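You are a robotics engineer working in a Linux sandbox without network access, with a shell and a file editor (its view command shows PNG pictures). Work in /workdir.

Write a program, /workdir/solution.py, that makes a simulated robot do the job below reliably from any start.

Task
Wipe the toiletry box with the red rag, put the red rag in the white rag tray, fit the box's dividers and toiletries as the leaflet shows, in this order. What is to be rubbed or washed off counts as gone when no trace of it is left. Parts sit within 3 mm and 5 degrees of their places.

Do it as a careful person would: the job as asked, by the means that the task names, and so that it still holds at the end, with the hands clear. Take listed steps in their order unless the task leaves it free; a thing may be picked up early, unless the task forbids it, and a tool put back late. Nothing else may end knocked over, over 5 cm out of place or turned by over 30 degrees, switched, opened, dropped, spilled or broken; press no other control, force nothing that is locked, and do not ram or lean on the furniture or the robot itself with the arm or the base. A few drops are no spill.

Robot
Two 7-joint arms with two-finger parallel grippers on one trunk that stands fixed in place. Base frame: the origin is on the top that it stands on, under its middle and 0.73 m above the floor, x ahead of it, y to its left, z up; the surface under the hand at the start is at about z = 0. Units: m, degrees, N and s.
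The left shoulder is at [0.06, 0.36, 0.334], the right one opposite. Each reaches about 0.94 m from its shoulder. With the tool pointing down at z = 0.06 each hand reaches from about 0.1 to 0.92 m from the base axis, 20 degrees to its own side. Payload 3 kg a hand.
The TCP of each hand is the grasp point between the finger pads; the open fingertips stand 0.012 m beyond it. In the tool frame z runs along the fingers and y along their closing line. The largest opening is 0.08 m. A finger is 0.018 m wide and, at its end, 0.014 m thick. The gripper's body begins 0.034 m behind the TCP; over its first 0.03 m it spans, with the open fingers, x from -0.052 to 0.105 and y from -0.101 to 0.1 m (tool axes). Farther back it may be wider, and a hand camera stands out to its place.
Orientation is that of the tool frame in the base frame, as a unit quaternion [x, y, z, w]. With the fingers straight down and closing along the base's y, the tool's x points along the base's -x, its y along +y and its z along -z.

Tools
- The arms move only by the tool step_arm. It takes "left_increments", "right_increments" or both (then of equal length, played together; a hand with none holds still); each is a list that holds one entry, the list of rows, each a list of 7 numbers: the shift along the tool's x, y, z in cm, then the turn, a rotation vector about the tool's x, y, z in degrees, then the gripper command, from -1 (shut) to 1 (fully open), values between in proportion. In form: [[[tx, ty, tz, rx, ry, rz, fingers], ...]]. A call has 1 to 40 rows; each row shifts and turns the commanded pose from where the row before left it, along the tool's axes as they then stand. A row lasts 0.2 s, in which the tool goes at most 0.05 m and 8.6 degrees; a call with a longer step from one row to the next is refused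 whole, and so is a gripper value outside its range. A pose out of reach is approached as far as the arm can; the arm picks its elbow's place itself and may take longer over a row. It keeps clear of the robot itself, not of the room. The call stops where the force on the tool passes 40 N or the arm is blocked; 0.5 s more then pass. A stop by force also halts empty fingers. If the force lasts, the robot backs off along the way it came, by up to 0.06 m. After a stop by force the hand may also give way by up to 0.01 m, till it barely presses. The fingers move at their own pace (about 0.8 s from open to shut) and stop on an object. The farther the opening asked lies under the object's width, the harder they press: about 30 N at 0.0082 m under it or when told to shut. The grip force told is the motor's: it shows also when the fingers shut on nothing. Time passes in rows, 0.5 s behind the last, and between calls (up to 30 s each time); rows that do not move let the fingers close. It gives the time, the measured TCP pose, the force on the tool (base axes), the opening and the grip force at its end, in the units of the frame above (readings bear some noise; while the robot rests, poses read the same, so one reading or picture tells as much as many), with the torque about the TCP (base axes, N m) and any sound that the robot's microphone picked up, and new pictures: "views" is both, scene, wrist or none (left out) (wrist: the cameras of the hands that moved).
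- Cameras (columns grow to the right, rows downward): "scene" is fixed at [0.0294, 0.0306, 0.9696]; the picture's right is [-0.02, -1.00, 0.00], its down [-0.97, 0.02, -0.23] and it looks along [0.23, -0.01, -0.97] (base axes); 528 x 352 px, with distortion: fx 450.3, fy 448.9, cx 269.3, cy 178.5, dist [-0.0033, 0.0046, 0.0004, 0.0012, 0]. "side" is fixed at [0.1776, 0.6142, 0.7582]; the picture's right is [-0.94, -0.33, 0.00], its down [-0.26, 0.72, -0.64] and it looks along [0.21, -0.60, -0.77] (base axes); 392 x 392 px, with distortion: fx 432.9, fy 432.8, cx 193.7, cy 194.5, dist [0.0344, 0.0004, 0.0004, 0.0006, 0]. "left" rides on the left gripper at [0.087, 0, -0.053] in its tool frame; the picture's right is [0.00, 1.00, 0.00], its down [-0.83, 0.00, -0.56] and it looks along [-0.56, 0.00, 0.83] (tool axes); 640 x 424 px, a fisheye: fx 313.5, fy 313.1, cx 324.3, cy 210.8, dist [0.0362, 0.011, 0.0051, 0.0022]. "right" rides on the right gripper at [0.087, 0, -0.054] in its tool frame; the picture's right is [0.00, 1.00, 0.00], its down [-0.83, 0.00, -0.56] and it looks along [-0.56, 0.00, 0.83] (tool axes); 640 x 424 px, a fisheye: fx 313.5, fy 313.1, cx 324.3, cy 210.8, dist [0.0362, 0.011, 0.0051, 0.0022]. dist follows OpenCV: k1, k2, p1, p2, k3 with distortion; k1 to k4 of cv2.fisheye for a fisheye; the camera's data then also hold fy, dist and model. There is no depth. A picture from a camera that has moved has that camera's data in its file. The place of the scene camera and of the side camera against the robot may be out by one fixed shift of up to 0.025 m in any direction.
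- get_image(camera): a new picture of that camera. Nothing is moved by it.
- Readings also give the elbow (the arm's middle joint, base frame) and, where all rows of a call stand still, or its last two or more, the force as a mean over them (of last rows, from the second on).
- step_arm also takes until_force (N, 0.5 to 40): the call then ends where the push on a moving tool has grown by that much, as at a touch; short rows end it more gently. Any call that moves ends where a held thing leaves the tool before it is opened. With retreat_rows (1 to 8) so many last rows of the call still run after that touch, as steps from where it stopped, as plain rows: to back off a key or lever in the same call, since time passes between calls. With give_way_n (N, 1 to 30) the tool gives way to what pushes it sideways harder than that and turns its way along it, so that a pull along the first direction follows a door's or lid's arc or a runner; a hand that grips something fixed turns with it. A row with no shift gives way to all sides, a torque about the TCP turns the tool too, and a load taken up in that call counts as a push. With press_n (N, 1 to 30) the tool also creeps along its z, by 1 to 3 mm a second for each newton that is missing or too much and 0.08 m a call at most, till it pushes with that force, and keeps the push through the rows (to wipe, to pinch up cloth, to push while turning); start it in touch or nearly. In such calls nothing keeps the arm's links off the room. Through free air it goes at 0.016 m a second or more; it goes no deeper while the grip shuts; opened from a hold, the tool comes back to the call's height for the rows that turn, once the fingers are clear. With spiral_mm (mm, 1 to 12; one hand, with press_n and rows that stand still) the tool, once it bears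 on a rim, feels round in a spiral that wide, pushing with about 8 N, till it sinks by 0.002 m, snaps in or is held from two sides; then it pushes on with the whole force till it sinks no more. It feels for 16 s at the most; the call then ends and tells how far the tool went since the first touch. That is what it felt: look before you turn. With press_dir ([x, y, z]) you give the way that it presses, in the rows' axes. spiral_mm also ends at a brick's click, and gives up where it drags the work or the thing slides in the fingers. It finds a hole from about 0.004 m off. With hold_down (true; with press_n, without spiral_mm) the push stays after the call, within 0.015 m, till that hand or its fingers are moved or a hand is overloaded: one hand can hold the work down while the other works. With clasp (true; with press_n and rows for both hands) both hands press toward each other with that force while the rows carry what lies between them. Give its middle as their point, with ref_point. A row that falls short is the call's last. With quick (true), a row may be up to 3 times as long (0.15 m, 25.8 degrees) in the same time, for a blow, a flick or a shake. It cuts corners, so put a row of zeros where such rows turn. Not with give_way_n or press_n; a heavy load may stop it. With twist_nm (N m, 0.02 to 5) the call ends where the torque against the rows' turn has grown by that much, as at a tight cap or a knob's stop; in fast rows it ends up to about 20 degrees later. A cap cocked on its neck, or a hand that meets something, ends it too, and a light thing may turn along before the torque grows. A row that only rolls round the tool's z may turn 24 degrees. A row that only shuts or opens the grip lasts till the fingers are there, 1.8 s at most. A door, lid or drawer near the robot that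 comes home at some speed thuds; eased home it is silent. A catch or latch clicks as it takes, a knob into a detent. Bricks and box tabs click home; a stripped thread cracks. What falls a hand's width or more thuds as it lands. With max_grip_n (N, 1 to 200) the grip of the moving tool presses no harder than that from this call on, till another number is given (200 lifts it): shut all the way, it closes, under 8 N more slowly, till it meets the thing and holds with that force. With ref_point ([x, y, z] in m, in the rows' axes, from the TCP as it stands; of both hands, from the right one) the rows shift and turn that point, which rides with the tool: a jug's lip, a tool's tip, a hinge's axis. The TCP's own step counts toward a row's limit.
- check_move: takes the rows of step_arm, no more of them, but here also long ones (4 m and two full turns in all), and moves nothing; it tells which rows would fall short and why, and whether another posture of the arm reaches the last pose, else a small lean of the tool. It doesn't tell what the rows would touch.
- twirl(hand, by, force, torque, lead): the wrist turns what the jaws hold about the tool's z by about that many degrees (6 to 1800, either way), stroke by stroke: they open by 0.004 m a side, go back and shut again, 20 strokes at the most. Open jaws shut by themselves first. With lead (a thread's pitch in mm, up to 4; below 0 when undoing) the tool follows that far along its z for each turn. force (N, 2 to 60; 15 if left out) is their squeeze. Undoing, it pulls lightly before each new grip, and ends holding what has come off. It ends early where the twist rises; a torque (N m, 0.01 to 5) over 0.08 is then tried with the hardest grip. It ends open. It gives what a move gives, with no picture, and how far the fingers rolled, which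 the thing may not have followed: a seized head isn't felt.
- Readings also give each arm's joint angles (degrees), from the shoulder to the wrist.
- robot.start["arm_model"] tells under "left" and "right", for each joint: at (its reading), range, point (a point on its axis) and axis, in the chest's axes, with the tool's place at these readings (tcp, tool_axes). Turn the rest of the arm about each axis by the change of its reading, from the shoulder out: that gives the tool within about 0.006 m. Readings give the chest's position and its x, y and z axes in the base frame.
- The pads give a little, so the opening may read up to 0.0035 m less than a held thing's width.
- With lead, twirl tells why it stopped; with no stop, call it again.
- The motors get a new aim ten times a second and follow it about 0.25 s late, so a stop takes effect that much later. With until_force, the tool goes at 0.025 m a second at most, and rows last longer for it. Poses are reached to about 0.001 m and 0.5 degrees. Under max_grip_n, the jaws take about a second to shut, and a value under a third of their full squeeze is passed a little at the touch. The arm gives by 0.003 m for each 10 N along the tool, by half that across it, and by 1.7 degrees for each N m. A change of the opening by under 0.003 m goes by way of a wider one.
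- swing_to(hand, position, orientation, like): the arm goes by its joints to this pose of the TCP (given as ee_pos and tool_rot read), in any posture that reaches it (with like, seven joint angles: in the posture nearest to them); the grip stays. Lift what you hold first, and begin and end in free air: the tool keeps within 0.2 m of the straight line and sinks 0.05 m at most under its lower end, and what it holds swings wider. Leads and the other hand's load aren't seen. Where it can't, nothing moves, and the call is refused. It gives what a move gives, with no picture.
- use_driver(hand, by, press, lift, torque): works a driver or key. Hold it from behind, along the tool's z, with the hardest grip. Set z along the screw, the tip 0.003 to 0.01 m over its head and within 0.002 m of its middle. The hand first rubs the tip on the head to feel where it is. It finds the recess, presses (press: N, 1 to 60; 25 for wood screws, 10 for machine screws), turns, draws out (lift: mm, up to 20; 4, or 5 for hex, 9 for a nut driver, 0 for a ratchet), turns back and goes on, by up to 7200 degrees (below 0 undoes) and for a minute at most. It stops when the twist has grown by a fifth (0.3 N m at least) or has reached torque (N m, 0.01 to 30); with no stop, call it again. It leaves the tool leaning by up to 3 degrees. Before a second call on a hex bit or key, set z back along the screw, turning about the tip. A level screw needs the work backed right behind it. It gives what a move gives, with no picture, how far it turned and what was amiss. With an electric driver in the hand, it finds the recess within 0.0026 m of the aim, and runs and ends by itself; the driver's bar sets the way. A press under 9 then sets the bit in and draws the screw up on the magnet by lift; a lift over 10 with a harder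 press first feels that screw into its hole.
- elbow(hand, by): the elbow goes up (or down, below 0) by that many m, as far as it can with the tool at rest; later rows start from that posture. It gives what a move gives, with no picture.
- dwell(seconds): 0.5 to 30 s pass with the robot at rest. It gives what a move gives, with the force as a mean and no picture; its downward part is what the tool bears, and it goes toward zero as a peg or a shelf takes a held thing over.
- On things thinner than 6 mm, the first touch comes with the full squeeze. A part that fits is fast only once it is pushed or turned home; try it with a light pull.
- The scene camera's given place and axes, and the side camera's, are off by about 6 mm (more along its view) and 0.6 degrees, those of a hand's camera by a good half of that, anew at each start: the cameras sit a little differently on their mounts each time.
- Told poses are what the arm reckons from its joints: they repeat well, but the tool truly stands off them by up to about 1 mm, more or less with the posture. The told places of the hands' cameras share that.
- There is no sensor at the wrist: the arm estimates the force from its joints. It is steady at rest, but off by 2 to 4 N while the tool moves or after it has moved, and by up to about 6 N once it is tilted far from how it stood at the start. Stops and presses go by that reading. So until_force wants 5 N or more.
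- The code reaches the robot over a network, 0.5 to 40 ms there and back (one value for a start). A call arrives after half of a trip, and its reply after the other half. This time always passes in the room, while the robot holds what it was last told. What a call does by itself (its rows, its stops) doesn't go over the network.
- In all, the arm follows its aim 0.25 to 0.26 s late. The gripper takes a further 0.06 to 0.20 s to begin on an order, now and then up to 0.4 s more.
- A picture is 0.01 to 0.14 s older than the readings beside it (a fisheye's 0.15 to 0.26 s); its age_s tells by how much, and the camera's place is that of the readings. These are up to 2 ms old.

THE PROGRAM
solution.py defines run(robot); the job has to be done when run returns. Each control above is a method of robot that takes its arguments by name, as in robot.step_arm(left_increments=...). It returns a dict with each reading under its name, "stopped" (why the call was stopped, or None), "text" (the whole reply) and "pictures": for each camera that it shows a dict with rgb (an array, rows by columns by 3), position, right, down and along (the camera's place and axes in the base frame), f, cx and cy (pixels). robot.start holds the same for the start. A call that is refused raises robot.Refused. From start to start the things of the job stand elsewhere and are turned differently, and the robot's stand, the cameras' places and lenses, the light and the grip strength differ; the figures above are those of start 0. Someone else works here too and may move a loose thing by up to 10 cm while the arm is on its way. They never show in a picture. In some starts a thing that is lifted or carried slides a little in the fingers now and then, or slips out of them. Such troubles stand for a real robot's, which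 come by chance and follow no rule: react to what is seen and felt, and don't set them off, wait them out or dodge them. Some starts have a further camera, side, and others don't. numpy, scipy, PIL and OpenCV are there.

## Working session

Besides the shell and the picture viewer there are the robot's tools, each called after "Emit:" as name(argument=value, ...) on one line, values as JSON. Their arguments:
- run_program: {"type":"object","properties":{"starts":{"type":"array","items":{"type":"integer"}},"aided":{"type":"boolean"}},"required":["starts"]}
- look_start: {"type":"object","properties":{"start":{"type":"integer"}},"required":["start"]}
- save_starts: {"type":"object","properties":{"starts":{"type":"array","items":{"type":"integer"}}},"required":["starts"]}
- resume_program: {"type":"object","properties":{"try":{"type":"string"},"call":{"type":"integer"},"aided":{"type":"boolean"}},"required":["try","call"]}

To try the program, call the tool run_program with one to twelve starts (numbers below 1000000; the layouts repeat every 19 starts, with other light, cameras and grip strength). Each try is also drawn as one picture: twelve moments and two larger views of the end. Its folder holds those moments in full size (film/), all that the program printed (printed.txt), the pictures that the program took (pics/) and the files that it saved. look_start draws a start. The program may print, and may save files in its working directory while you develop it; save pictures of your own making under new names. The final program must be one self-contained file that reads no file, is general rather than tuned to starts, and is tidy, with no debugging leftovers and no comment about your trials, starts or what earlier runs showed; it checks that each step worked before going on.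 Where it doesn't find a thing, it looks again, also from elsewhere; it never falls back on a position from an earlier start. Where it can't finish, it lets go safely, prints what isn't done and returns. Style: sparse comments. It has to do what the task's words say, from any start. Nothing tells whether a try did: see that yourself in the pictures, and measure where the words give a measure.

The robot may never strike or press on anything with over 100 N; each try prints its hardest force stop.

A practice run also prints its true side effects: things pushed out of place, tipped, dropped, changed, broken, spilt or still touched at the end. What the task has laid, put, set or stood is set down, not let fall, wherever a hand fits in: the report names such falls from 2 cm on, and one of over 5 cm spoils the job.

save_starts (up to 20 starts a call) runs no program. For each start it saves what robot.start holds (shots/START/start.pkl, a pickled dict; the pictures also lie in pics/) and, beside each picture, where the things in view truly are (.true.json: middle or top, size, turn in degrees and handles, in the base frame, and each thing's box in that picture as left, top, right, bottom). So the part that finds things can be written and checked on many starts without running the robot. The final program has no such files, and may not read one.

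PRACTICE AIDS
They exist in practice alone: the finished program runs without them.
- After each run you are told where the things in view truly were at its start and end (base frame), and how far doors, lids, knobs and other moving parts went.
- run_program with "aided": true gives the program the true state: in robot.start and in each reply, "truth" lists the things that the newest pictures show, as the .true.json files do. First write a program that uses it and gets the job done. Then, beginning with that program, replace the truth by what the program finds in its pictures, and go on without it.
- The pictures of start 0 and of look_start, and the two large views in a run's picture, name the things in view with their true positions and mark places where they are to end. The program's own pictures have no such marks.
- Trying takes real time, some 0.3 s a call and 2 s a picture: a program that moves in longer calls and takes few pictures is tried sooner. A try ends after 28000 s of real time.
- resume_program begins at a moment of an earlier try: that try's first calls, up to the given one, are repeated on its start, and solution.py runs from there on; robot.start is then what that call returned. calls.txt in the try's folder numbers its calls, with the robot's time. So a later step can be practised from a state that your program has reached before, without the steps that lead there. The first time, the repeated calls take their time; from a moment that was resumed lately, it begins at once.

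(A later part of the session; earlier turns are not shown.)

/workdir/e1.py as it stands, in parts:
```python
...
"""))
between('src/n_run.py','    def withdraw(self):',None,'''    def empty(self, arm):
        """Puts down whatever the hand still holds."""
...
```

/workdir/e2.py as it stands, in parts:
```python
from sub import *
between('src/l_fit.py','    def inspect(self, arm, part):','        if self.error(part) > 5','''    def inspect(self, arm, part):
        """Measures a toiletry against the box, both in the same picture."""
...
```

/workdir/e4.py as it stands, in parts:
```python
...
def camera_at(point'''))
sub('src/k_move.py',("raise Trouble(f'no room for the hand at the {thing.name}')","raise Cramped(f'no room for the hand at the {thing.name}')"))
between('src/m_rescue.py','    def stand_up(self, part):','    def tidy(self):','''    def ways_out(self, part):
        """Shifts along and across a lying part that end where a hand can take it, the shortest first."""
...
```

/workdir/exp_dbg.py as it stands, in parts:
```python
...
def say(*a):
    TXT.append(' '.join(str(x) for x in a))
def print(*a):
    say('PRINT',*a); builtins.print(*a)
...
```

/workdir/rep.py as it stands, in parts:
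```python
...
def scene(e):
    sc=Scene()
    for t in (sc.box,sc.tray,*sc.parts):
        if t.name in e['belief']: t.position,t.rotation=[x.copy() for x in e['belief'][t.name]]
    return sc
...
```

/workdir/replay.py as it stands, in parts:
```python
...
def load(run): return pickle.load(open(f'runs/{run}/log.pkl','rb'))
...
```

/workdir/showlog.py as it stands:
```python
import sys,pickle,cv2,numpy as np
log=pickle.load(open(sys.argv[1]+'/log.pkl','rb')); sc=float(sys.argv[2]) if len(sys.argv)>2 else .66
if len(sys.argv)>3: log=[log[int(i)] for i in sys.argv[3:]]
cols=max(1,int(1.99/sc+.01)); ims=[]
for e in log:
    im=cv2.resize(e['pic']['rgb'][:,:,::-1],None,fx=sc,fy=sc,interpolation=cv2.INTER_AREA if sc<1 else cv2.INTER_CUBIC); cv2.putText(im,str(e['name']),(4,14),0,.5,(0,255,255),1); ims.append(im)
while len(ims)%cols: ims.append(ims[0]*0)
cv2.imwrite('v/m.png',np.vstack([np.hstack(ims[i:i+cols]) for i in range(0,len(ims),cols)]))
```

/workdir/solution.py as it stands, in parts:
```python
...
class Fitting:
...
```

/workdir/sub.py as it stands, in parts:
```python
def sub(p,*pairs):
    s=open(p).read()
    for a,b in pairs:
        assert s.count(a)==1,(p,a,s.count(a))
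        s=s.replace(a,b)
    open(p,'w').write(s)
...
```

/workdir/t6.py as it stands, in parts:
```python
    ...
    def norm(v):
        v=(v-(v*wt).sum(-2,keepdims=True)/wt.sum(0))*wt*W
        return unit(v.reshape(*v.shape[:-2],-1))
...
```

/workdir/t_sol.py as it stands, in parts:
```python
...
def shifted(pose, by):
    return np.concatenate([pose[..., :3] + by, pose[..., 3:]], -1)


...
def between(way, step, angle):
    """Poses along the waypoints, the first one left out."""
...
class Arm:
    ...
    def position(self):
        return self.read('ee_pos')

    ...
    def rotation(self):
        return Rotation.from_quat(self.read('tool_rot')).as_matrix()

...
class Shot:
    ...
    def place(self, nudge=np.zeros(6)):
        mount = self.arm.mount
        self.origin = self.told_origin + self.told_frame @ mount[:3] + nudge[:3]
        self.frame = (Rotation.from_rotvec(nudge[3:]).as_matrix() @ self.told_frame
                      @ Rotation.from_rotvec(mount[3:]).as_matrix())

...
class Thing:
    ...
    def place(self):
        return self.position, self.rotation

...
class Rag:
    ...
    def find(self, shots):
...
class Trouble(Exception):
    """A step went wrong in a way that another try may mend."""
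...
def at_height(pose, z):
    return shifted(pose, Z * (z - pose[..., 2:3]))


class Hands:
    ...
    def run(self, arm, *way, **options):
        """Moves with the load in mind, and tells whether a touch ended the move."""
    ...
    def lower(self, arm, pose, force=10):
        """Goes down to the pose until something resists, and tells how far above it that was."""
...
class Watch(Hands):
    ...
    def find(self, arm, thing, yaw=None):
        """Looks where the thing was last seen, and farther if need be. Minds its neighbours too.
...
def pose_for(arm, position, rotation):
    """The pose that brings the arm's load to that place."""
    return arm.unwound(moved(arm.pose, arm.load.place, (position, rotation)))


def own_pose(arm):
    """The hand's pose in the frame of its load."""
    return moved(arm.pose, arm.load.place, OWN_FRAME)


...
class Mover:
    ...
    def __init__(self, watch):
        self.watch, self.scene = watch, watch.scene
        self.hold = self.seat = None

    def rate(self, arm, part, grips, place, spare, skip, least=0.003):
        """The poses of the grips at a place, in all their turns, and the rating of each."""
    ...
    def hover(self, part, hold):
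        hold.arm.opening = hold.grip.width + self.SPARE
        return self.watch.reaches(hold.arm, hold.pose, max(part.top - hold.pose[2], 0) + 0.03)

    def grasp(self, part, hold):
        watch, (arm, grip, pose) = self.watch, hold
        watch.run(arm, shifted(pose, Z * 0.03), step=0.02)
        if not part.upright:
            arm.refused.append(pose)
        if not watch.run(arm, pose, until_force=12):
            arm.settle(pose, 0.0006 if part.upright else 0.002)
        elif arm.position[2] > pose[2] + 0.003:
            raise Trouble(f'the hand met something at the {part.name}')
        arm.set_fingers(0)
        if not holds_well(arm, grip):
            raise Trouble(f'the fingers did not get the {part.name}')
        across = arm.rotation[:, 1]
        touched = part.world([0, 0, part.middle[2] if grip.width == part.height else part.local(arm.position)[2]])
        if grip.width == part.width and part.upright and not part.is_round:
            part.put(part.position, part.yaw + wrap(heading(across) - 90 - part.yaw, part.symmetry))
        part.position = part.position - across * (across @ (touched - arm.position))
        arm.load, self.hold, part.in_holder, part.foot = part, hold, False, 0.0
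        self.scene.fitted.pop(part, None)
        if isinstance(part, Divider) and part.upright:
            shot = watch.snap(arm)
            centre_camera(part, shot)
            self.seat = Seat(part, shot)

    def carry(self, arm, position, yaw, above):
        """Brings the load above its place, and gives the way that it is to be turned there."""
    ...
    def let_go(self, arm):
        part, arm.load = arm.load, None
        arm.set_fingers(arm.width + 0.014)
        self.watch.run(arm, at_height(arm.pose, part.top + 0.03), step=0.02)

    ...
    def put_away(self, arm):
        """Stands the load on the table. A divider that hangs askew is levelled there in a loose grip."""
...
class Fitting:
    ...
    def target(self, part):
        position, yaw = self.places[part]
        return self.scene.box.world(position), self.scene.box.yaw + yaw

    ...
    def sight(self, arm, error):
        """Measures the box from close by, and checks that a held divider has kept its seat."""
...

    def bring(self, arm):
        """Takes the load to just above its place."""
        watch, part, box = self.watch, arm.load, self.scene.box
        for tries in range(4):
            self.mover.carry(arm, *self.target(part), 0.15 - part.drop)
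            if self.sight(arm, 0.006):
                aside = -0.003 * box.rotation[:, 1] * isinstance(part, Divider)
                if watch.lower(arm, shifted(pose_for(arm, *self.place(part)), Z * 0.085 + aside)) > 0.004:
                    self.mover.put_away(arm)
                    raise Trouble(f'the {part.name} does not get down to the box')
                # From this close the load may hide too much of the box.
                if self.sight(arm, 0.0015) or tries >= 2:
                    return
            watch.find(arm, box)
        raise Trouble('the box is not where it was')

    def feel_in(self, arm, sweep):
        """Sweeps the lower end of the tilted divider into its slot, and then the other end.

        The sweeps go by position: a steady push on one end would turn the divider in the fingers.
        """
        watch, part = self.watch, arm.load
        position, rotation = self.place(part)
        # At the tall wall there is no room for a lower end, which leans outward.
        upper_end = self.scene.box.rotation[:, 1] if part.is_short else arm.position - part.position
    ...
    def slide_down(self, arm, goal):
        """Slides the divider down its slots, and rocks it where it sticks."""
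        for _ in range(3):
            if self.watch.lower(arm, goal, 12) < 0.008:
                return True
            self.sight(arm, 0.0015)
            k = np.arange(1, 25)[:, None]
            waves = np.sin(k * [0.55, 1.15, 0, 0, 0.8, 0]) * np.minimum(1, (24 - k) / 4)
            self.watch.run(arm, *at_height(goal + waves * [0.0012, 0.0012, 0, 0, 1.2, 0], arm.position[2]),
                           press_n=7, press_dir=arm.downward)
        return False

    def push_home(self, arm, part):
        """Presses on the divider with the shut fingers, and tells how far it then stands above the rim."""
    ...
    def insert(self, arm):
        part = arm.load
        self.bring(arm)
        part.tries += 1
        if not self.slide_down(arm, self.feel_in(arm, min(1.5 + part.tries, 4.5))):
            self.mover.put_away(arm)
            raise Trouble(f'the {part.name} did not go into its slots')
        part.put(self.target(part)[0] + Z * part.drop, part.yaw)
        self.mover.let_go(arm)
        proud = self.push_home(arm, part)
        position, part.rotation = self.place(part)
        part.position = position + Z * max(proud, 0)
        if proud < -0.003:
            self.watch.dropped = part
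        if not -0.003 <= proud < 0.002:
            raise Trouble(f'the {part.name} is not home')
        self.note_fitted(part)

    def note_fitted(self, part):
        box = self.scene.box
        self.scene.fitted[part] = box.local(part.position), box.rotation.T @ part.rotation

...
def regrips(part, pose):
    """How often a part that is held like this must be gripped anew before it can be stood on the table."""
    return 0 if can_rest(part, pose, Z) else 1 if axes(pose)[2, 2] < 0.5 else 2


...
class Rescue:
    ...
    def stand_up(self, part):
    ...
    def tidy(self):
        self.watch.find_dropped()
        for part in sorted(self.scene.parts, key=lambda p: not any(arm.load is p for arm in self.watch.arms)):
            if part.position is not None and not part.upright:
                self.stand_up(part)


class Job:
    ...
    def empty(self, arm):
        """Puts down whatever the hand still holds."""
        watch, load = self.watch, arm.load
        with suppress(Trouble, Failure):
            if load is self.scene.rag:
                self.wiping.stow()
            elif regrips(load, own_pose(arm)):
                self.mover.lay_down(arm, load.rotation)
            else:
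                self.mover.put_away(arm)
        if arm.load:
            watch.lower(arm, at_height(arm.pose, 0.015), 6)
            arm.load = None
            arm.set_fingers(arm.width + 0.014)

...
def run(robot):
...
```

```bash
cd /workdir && grep -n 'push_home\|until_force.: [12]0} .*w0.0' runs/037_start110/trace.txt | cut -c1-150; python showlog.py runs/037_start110 0.8 24 25 26 27
```

```text
123:t272   play left 10 {'until_force': 10} [269.6  -5.1  64.1] F [ 1.1 -0.3  1. ] w0.0 stopped in row 9 (left hand): the force on the tool changed by
124:     push_home  first short divider -> 0.001221545897457696 
152:t327   play left 10 {'until_force': 10} [276.2  65.2  63.8] F [-1.3  0.2  1.7] w0.0 stopped in row 8 (left hand): the force on the tool changed by
153:t329   play left 5 {'until_force': 20} [276.3  65.   63.9] F [-1.  -0.5  1.7] w0.0 stopped in row 5 (left hand): the force on the tool changed by 
154:     push_home  second short divider -> 0.002014071636329162 
```

View /workdir/v/m.png

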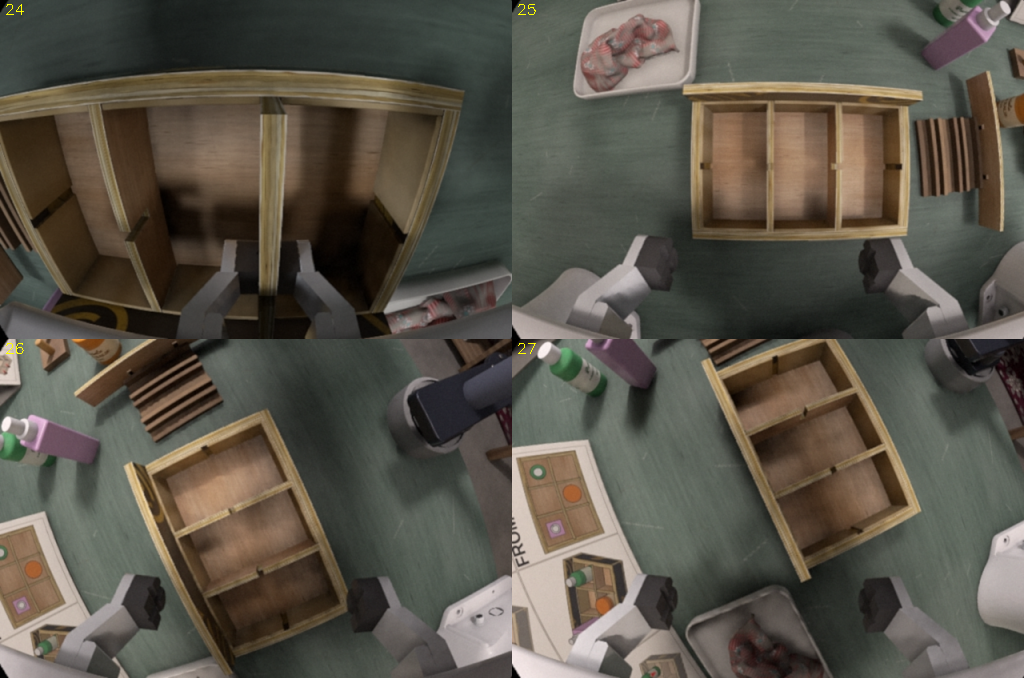

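```bash
cd /workdir && cat > e6.py <<'EOF'
from sub import *
between('src/l_fit.py','    def bring(self, arm):','    def feel_in(self','''    def bring(self, arm):
        """Takes the load to just above its place."""
        watch, part, box = self.watch, arm.load, self.scene.box
        # The load may hide too much of the box. It is enough then that a look from above found it unmoved.
        unmoved = False
        for _ in range(5):
            self.mover.carry(arm, *self.target(part), 0.15 - part.drop)
            if self.sight(arm, 0.006) or unmoved:
                aside = -0.003 * box.rotation[:, 1] * isinstance(part, Divider)
                if watch.lower(arm, shifted(pose_for(arm, *self.place(part)), Z * 0.085 + aside)) > 0.004:
                    self.mover.put_away(arm)
                    raise Trouble(f'the {part.name} does not get down to the box')
                if self.sight(arm, 0.0015) or unmoved:
                    return
            before = box.position
            watch.find(arm, box)
            unmoved = np.linalg.norm(box.position - before) < 0.003
        raise Trouble('the box is not where it was')

''')
sub('src/l_fit.py',('''            self.watch.run(arm, *at_height(goal + waves * [0.0012, 0.0012, 0, 0, 1.2, 0], arm.position[2]),
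                           press_n=7, press_dir=arm.downward)
''','''            heights = arm.position[2] - np.minimum(0.0004 * k, 0.0025)
            self.watch.run(arm, *at_height(goal + waves * [0.0012, 0.0012, 0, 0, 1.2, 0], heights), until_force=20)
'''),
('''        self.mover.let_go(arm)
        proud = self.push_home(arm, part)
''','''        hold = self.mover.hold._replace(pose=arm.pose)
        self.mover.let_go(arm)
        proud = self.push_home(arm, part)
'''),
('''        if proud < -0.003:
            self.watch.dropped = part
        if not -0.003 <= proud < 0.002:
            raise Trouble(f'the {part.name} is not home')
        self.note_fitted(part)
''','''        if abs(proud) < 0.003:
            return self.note_fitted(part)
        hold = hold._replace(pose=shifted(hold.pose, Z * max(proud - part.drop, 0)))
        if 0 < proud < 0.03 and self.mover.hover(part, hold):
            self.mover.grasp(part, hold)
        else:
            self.watch.dropped = part
        raise Trouble(f'the {part.name} is not home')
'''))
sub('src/k_move.py',('''        self.hold = self.seat = None
''','''        self.hold = self.seat = None
        self.took_upright = False
'''),
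('''        arm.load, self.hold, part.in_holder, part.foot = part, hold, False, 0.0
''','''        arm.load, self.hold, self.took_upright = part, hold, part.upright
        part.in_holder, part.foot = False, 0.0
'''))
sub('src/m_rescue.py',('''        for part in sorted(self.scene.parts, key=lambda p: not any(arm.load is p for arm in self.watch.arms)):
            if part.position is not None and not part.upright:
                self.stand_up(part)
''','''        load = next((arm.load for arm in self.watch.arms if arm.load), None)
        for part in sorted(self.scene.parts, key=lambda p: p is not load):
            if part.position is not None and not (part.upright or (part is load and self.mover.took_upright)):
                self.stand_up(part)
'''))
sub('src/n_run.py',("            elif regrips(load, own_pose(arm)):","            elif not self.mover.took_upright and regrips(load, own_pose(arm)):"))
EOF
PYTHONPATH=. python e6.py; cat src/*.py > t_sol.py; python -c "import t_sol"; grep -n "def at_height" -A2 src/*.py; grep -c 'sight<bring' runs/03[2457]_*/trace.txt | awk -F: '{print $2}' | sort -n | uniq -c; for d in runs/03[2457]_*; do awk -v d=$d '/snap .*sight<bring/{s=$0} /confirm toiletry box .* False/{if(s!="")print d, substr(s,1,120)} /snap/{if($0!~/sight<bring/)s=""}' $d/trace.txt; done
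```

```text
src/h_hands.py:12:def at_height(pose, z):
src/h_hands.py-13-    return shifted(pose, Z * (z - pose[..., 2:3]))
src/h_hands.py-14-
      3 0
      1 4
      2 10
     37 12
      3 13
      2 14
runs/032_start55 t305 snap 24 sight<bring right [232.7 154.3 124.6] [183.1   9.9   0.1] w5.7 HELD second short divider -
runs/034_start71 t458 snap 38 sight<bring left [ 238.8 -107.4  233.5] [ 6.4 31.9 -0. ] w37.1 HELD lotion bottle -
runs/037_start111 t440 snap 34 sight<bring right [226.2  50.8 220.1] [-5.8 57.9  0.8] w43.9 HELD balm pot -
runs/037_start111 t445 snap 36 sight<bring right [225.5  50.3 220.8] [-4.9 58.2  0.8] w43.9 HELD balm pot -
runs/037_start111 t450 snap 38 sight<bring right [225.6  50.3 219.9] [-34.6  57.9   0.8] w43.9 HELD balm pot -
runs/037_start111 t454 snap 40 sight<bring right [224.8  49.8 220.2] [-34.8  57.8   0.6] w43.9 HELD balm pot -
```

```bash
cd /workdir && grep -h 'Trying again\|Stopped' runs/03[2457]_*/printed.txt | cut -c1-80 | sort | uniq -c | sort -rn; for s in 84 89; do grep -B8 -A6 'did not get the balm' runs/035_start$s/trace.txt | grep -v '^   check' | cut -c1-170; echo; done
```

```text
      8 Trying again: the other hand cannot take over the balm pot
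      8 Trying again: no room for the hand at the toner bottle
      3 Trying again: the balm pot slipped out
      3 Trying again: no way to carry the lotion bottle with this hold
      2 Trying again: the rag is not wholly in its tray
      2 Trying again: the lotion bottle slipped out
      2 Trying again: the long divider slipped out
      2 Trying again: the first short divider slid in the fingers
      2 Trying again: the fingers did not get the balm pot
      2 Trying again: no clear way for the arm
      1 Trying again: the toner bottle slipped out
      1 Trying again: the second short divider is not home
      1 Trying again: the hand does not get to the toner bottle
      1 Trying again: the first short divider slipped out
      1 Trying again: the box is not where it was
      1 Trying again: no way to carry the toner bottle with this hold
      1 Stopped: too many tries. Not done: fit the toner bottle; check the balm pot; che
      1 Stopped: too many tries. Not done: fit the balm pot; fit the lotion bottle; fit 
      1 Stopped: the toiletry box is not to be found. Not done: look the table over; wip
      1 Stopped: the second short divider is not to be found. Not done: fit the second s
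      1 Stopped: the rag tray is not to be found. Not done: look the table over; wipe th
      1 Stopped: dust is left in the box. Not done: wipe the box; put the rag in its tra
     locate lotion bottle   -> True -
     confirm toner bottle   -> True -
     locate toner bottle   -> True -
t392 snap 32 pick<fit left [ 272.9 -311.2   98.6] [60. 44. -0.] w63.7 
     confirm balm pot  -> True -
     grasp balm pot left [ 273. -310.   64.] [60. 44.  0.] grip [ 0.  0. 64.] [ 0. 44.  0.] w 0.046
t395   play left 1 {'until_force': 12} [ 273.3 -310.1   63.8] F [-0.8  2.   2.1] w63.7 
     width 0.0 F [-0.8  2.6  1.8]
PRINT Trying again: the fingers did not get the balm pot
===== balm pot
t401 snap 33 look_at<view left [ 294.1 -273.9  207.1] [60. 34.  0.] w80.0 
     confirm balm pot   -> False -
     locate balm pot   -> True -
     confirm lotion bottle   -> True -
     locate lotion bottle   -> True -

     locate balm pot   -> True -
     confirm lotion bottle   -> True -
     locate lotion bottle   -> True -
t395 snap 32 pick<fit left [ 407.7 -280.7   97.5] [-75. -10.  -0.] w64.1 
     confirm balm pot  -> True -
     grasp balm pot left [ 408. -281.   64.] [-75. -10.  -0.] grip [ 0.  0. 64.] [  0. -10.   0.] w 0.046
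t397   play left 1 {'until_force': 12} [ 407.5 -280.8   64.7] F [0.3 0.9 0. ] w64.1 
     width 0.0 F [-0.1  1.  -0.2]
PRINT Trying again: the fingers did not get the balm pot
===== balm pot
t407 snap 33 look_at<view left [ 372.  -259.8  208. ] [-210.   34.    0.] w80.1 
     confirm balm pot   -> False -
     locate balm pot   -> True -
     confirm lotion bottle   -> True -
     locate lotion bottle   -> True -
```

```bash
cd /workdir && for d in runs/03[457]_*; do echo -n "${d:5} "; grep -h 'dust_left' $d/trace.txt | awk '{printf "%.2f ",$NF}'; echo -n ' | '; grep -h 'inspect' $d/trace.txt | sed 's/.*e\([0-9.]*\)$/\1/' | tr '\n' ' '; echo; done | cut -c1-140
```

```text
034_start101 0.73 0.09 0.07  | 0.24 0.30 0.48 0.23 0.30 
034_start66 0.08 0.07  | 0.34 0.80 0.44 0.23 0.31 0.37 
034_start67 0.06 0.08  | 0.26 0.43 0.37 0.28 0.35 
034_start68 0.10 0.08  | 0.65 0.31 0.27 0.45 0.26 0.24 
034_start69 0.13 0.13  | 0.05 0.57 0.17 0.36 0.06 0.17 
034_start70  | 
034_start71 0.06 0.10  | 0.20 0.21 0.28 0.61 0.44 0.22 
034_start72 0.12 0.10  | 0.43 0.40 0.24 0.35 0.56 0.43 
034_start73 0.09 0.09  | 0.16 0.24 0.41 0.15 0.24 
034_start74 0.08 0.10  | 0.25 0.48 0.14 0.33 0.50 0.07 
034_start75 0.13 0.07  | 0.38 0.31 0.13 0.45 0.36 
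034_start82 0.09 0.08  | 0.10 0.39 0.30 0.16 0.38 
035_start76 0.06 0.08  | 0.09 0.33 0.38 0.10 0.32 
035_start77 0.09 0.10  | 0.03 0.14 0.18 0.06 0.30 
035_start78 0.07 0.07  | 0.46 0.23 0.58 0.09 0.55 0.25 0.32 
035_start79 0.10 0.08  | 0.34 0.41 0.24 0.33 0.45 
035_start80  | 
035_start81 0.12 0.14  | 0.15 0.48 0.43 0.18 0.47 
035_start83 0.10 0.07  | 0.25 0.47 1.94 0.21 0.24 0.47 
035_start84 0.12 0.11  | 0.18 0.11 0.32 0.08 0.15 
035_start87 0.08 0.09  | 0.18 0.57 0.30 0.26 0.19 0.26 
035_start88 0.14 0.12  | 0.17 0.64 0.29 0.12 0.13 0.29 
035_start89 0.08 0.10  | 0.11 0.36 0.32 0.12 0.25 
035_start90 0.07 0.07  | 0.13 0.18 0.45 0.12 0.28 
037_start102 0.07 0.09  | 0.27 0.58 0.37 0.38 0.22 0.34 
037_start103 0.08 0.09  | 0.32 0.13 0.29 0.32 0.05 
037_start104 0.06 0.08  | 0.41 0.32 0.67 0.25 0.37 0.37 
037_start105 0.06 0.06  | 0.21 0.41 0.11 0.17 0.42 
037_start106 0.08 0.08  | 0.21 0.38 0.29 0.17 0.40 
037_start107 0.06 0.09  | 0.34 0.53 0.41 0.33 0.30 0.47 
037_start108 0.09 0.07  | 0.13 0.50 0.28 0.29 0.13 0.33 
037_start109 0.13 0.07  | 0.56 0.13 0.56 0.22 0.10 0.27 0.24 
037_start110 0.12 0.19  | 
037_start111 0.10 0.09  | 
037_start112 0.09 0.07  | 0.16 0.34 0.82 0.11 0.22 0.37 
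037_start80 0.10 0.08  | 0.04 0.17 0.23 0.05 0.25 
```

```bash
cd /workdir && for s in 110 111; do python -c "
import json;print(json.load(open('runs/037_start$s/pics/000_left.json'))['position'])"; done
cat > exp_hook.py <<'EOF'

HOOK=[False]; DONE=set()
_ph=Fitting.push_home
def ph(self,arm,part):
    r=_ph(self,arm,part)
    if HOOK[0] and part.name not in DONE and part.name!='first short divider':
        DONE.add(part.name); say('HOOK proud'); return r+0.004
    return r
Fitting.push_home=ph
_sd=Fitting.slide_down
def sd(self,arm,goal):
    if HOOK[0]:
        w=self.watch; old=w.lower
        def low(a,pose,force=10):
            w.lower=old; say('HOOK stuck'); old(a,shifted(pose,Z*0.012),force); return 0.012
        w.lower=low
    return _sd(self,arm,goal)
Fitting.slide_down=sd
_run2=run
def run(robot):
    HOOK[0]=bool(np.linalg.norm(np.array(robot.start['pictures']['left']['position'])-KEY)<1e-4)
    _run2(robot)
EOF
python - <<'EOF'
import json
p=json.load(open('/workdir/runs/037_start110/pics/000_left.json'))['position']
open('/workdir/exp_hook.py','a').write('KEY=np.array(%r)\n'%p)
EOF
cat src/*.py exp_dbg.py exp_hook.py > solution.py; python -c "import solution"; cp -r src src_038
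```

```text
[0.5505, 0.2381, 0.3458]
[0.452, 0.2646, 0.3546]
```

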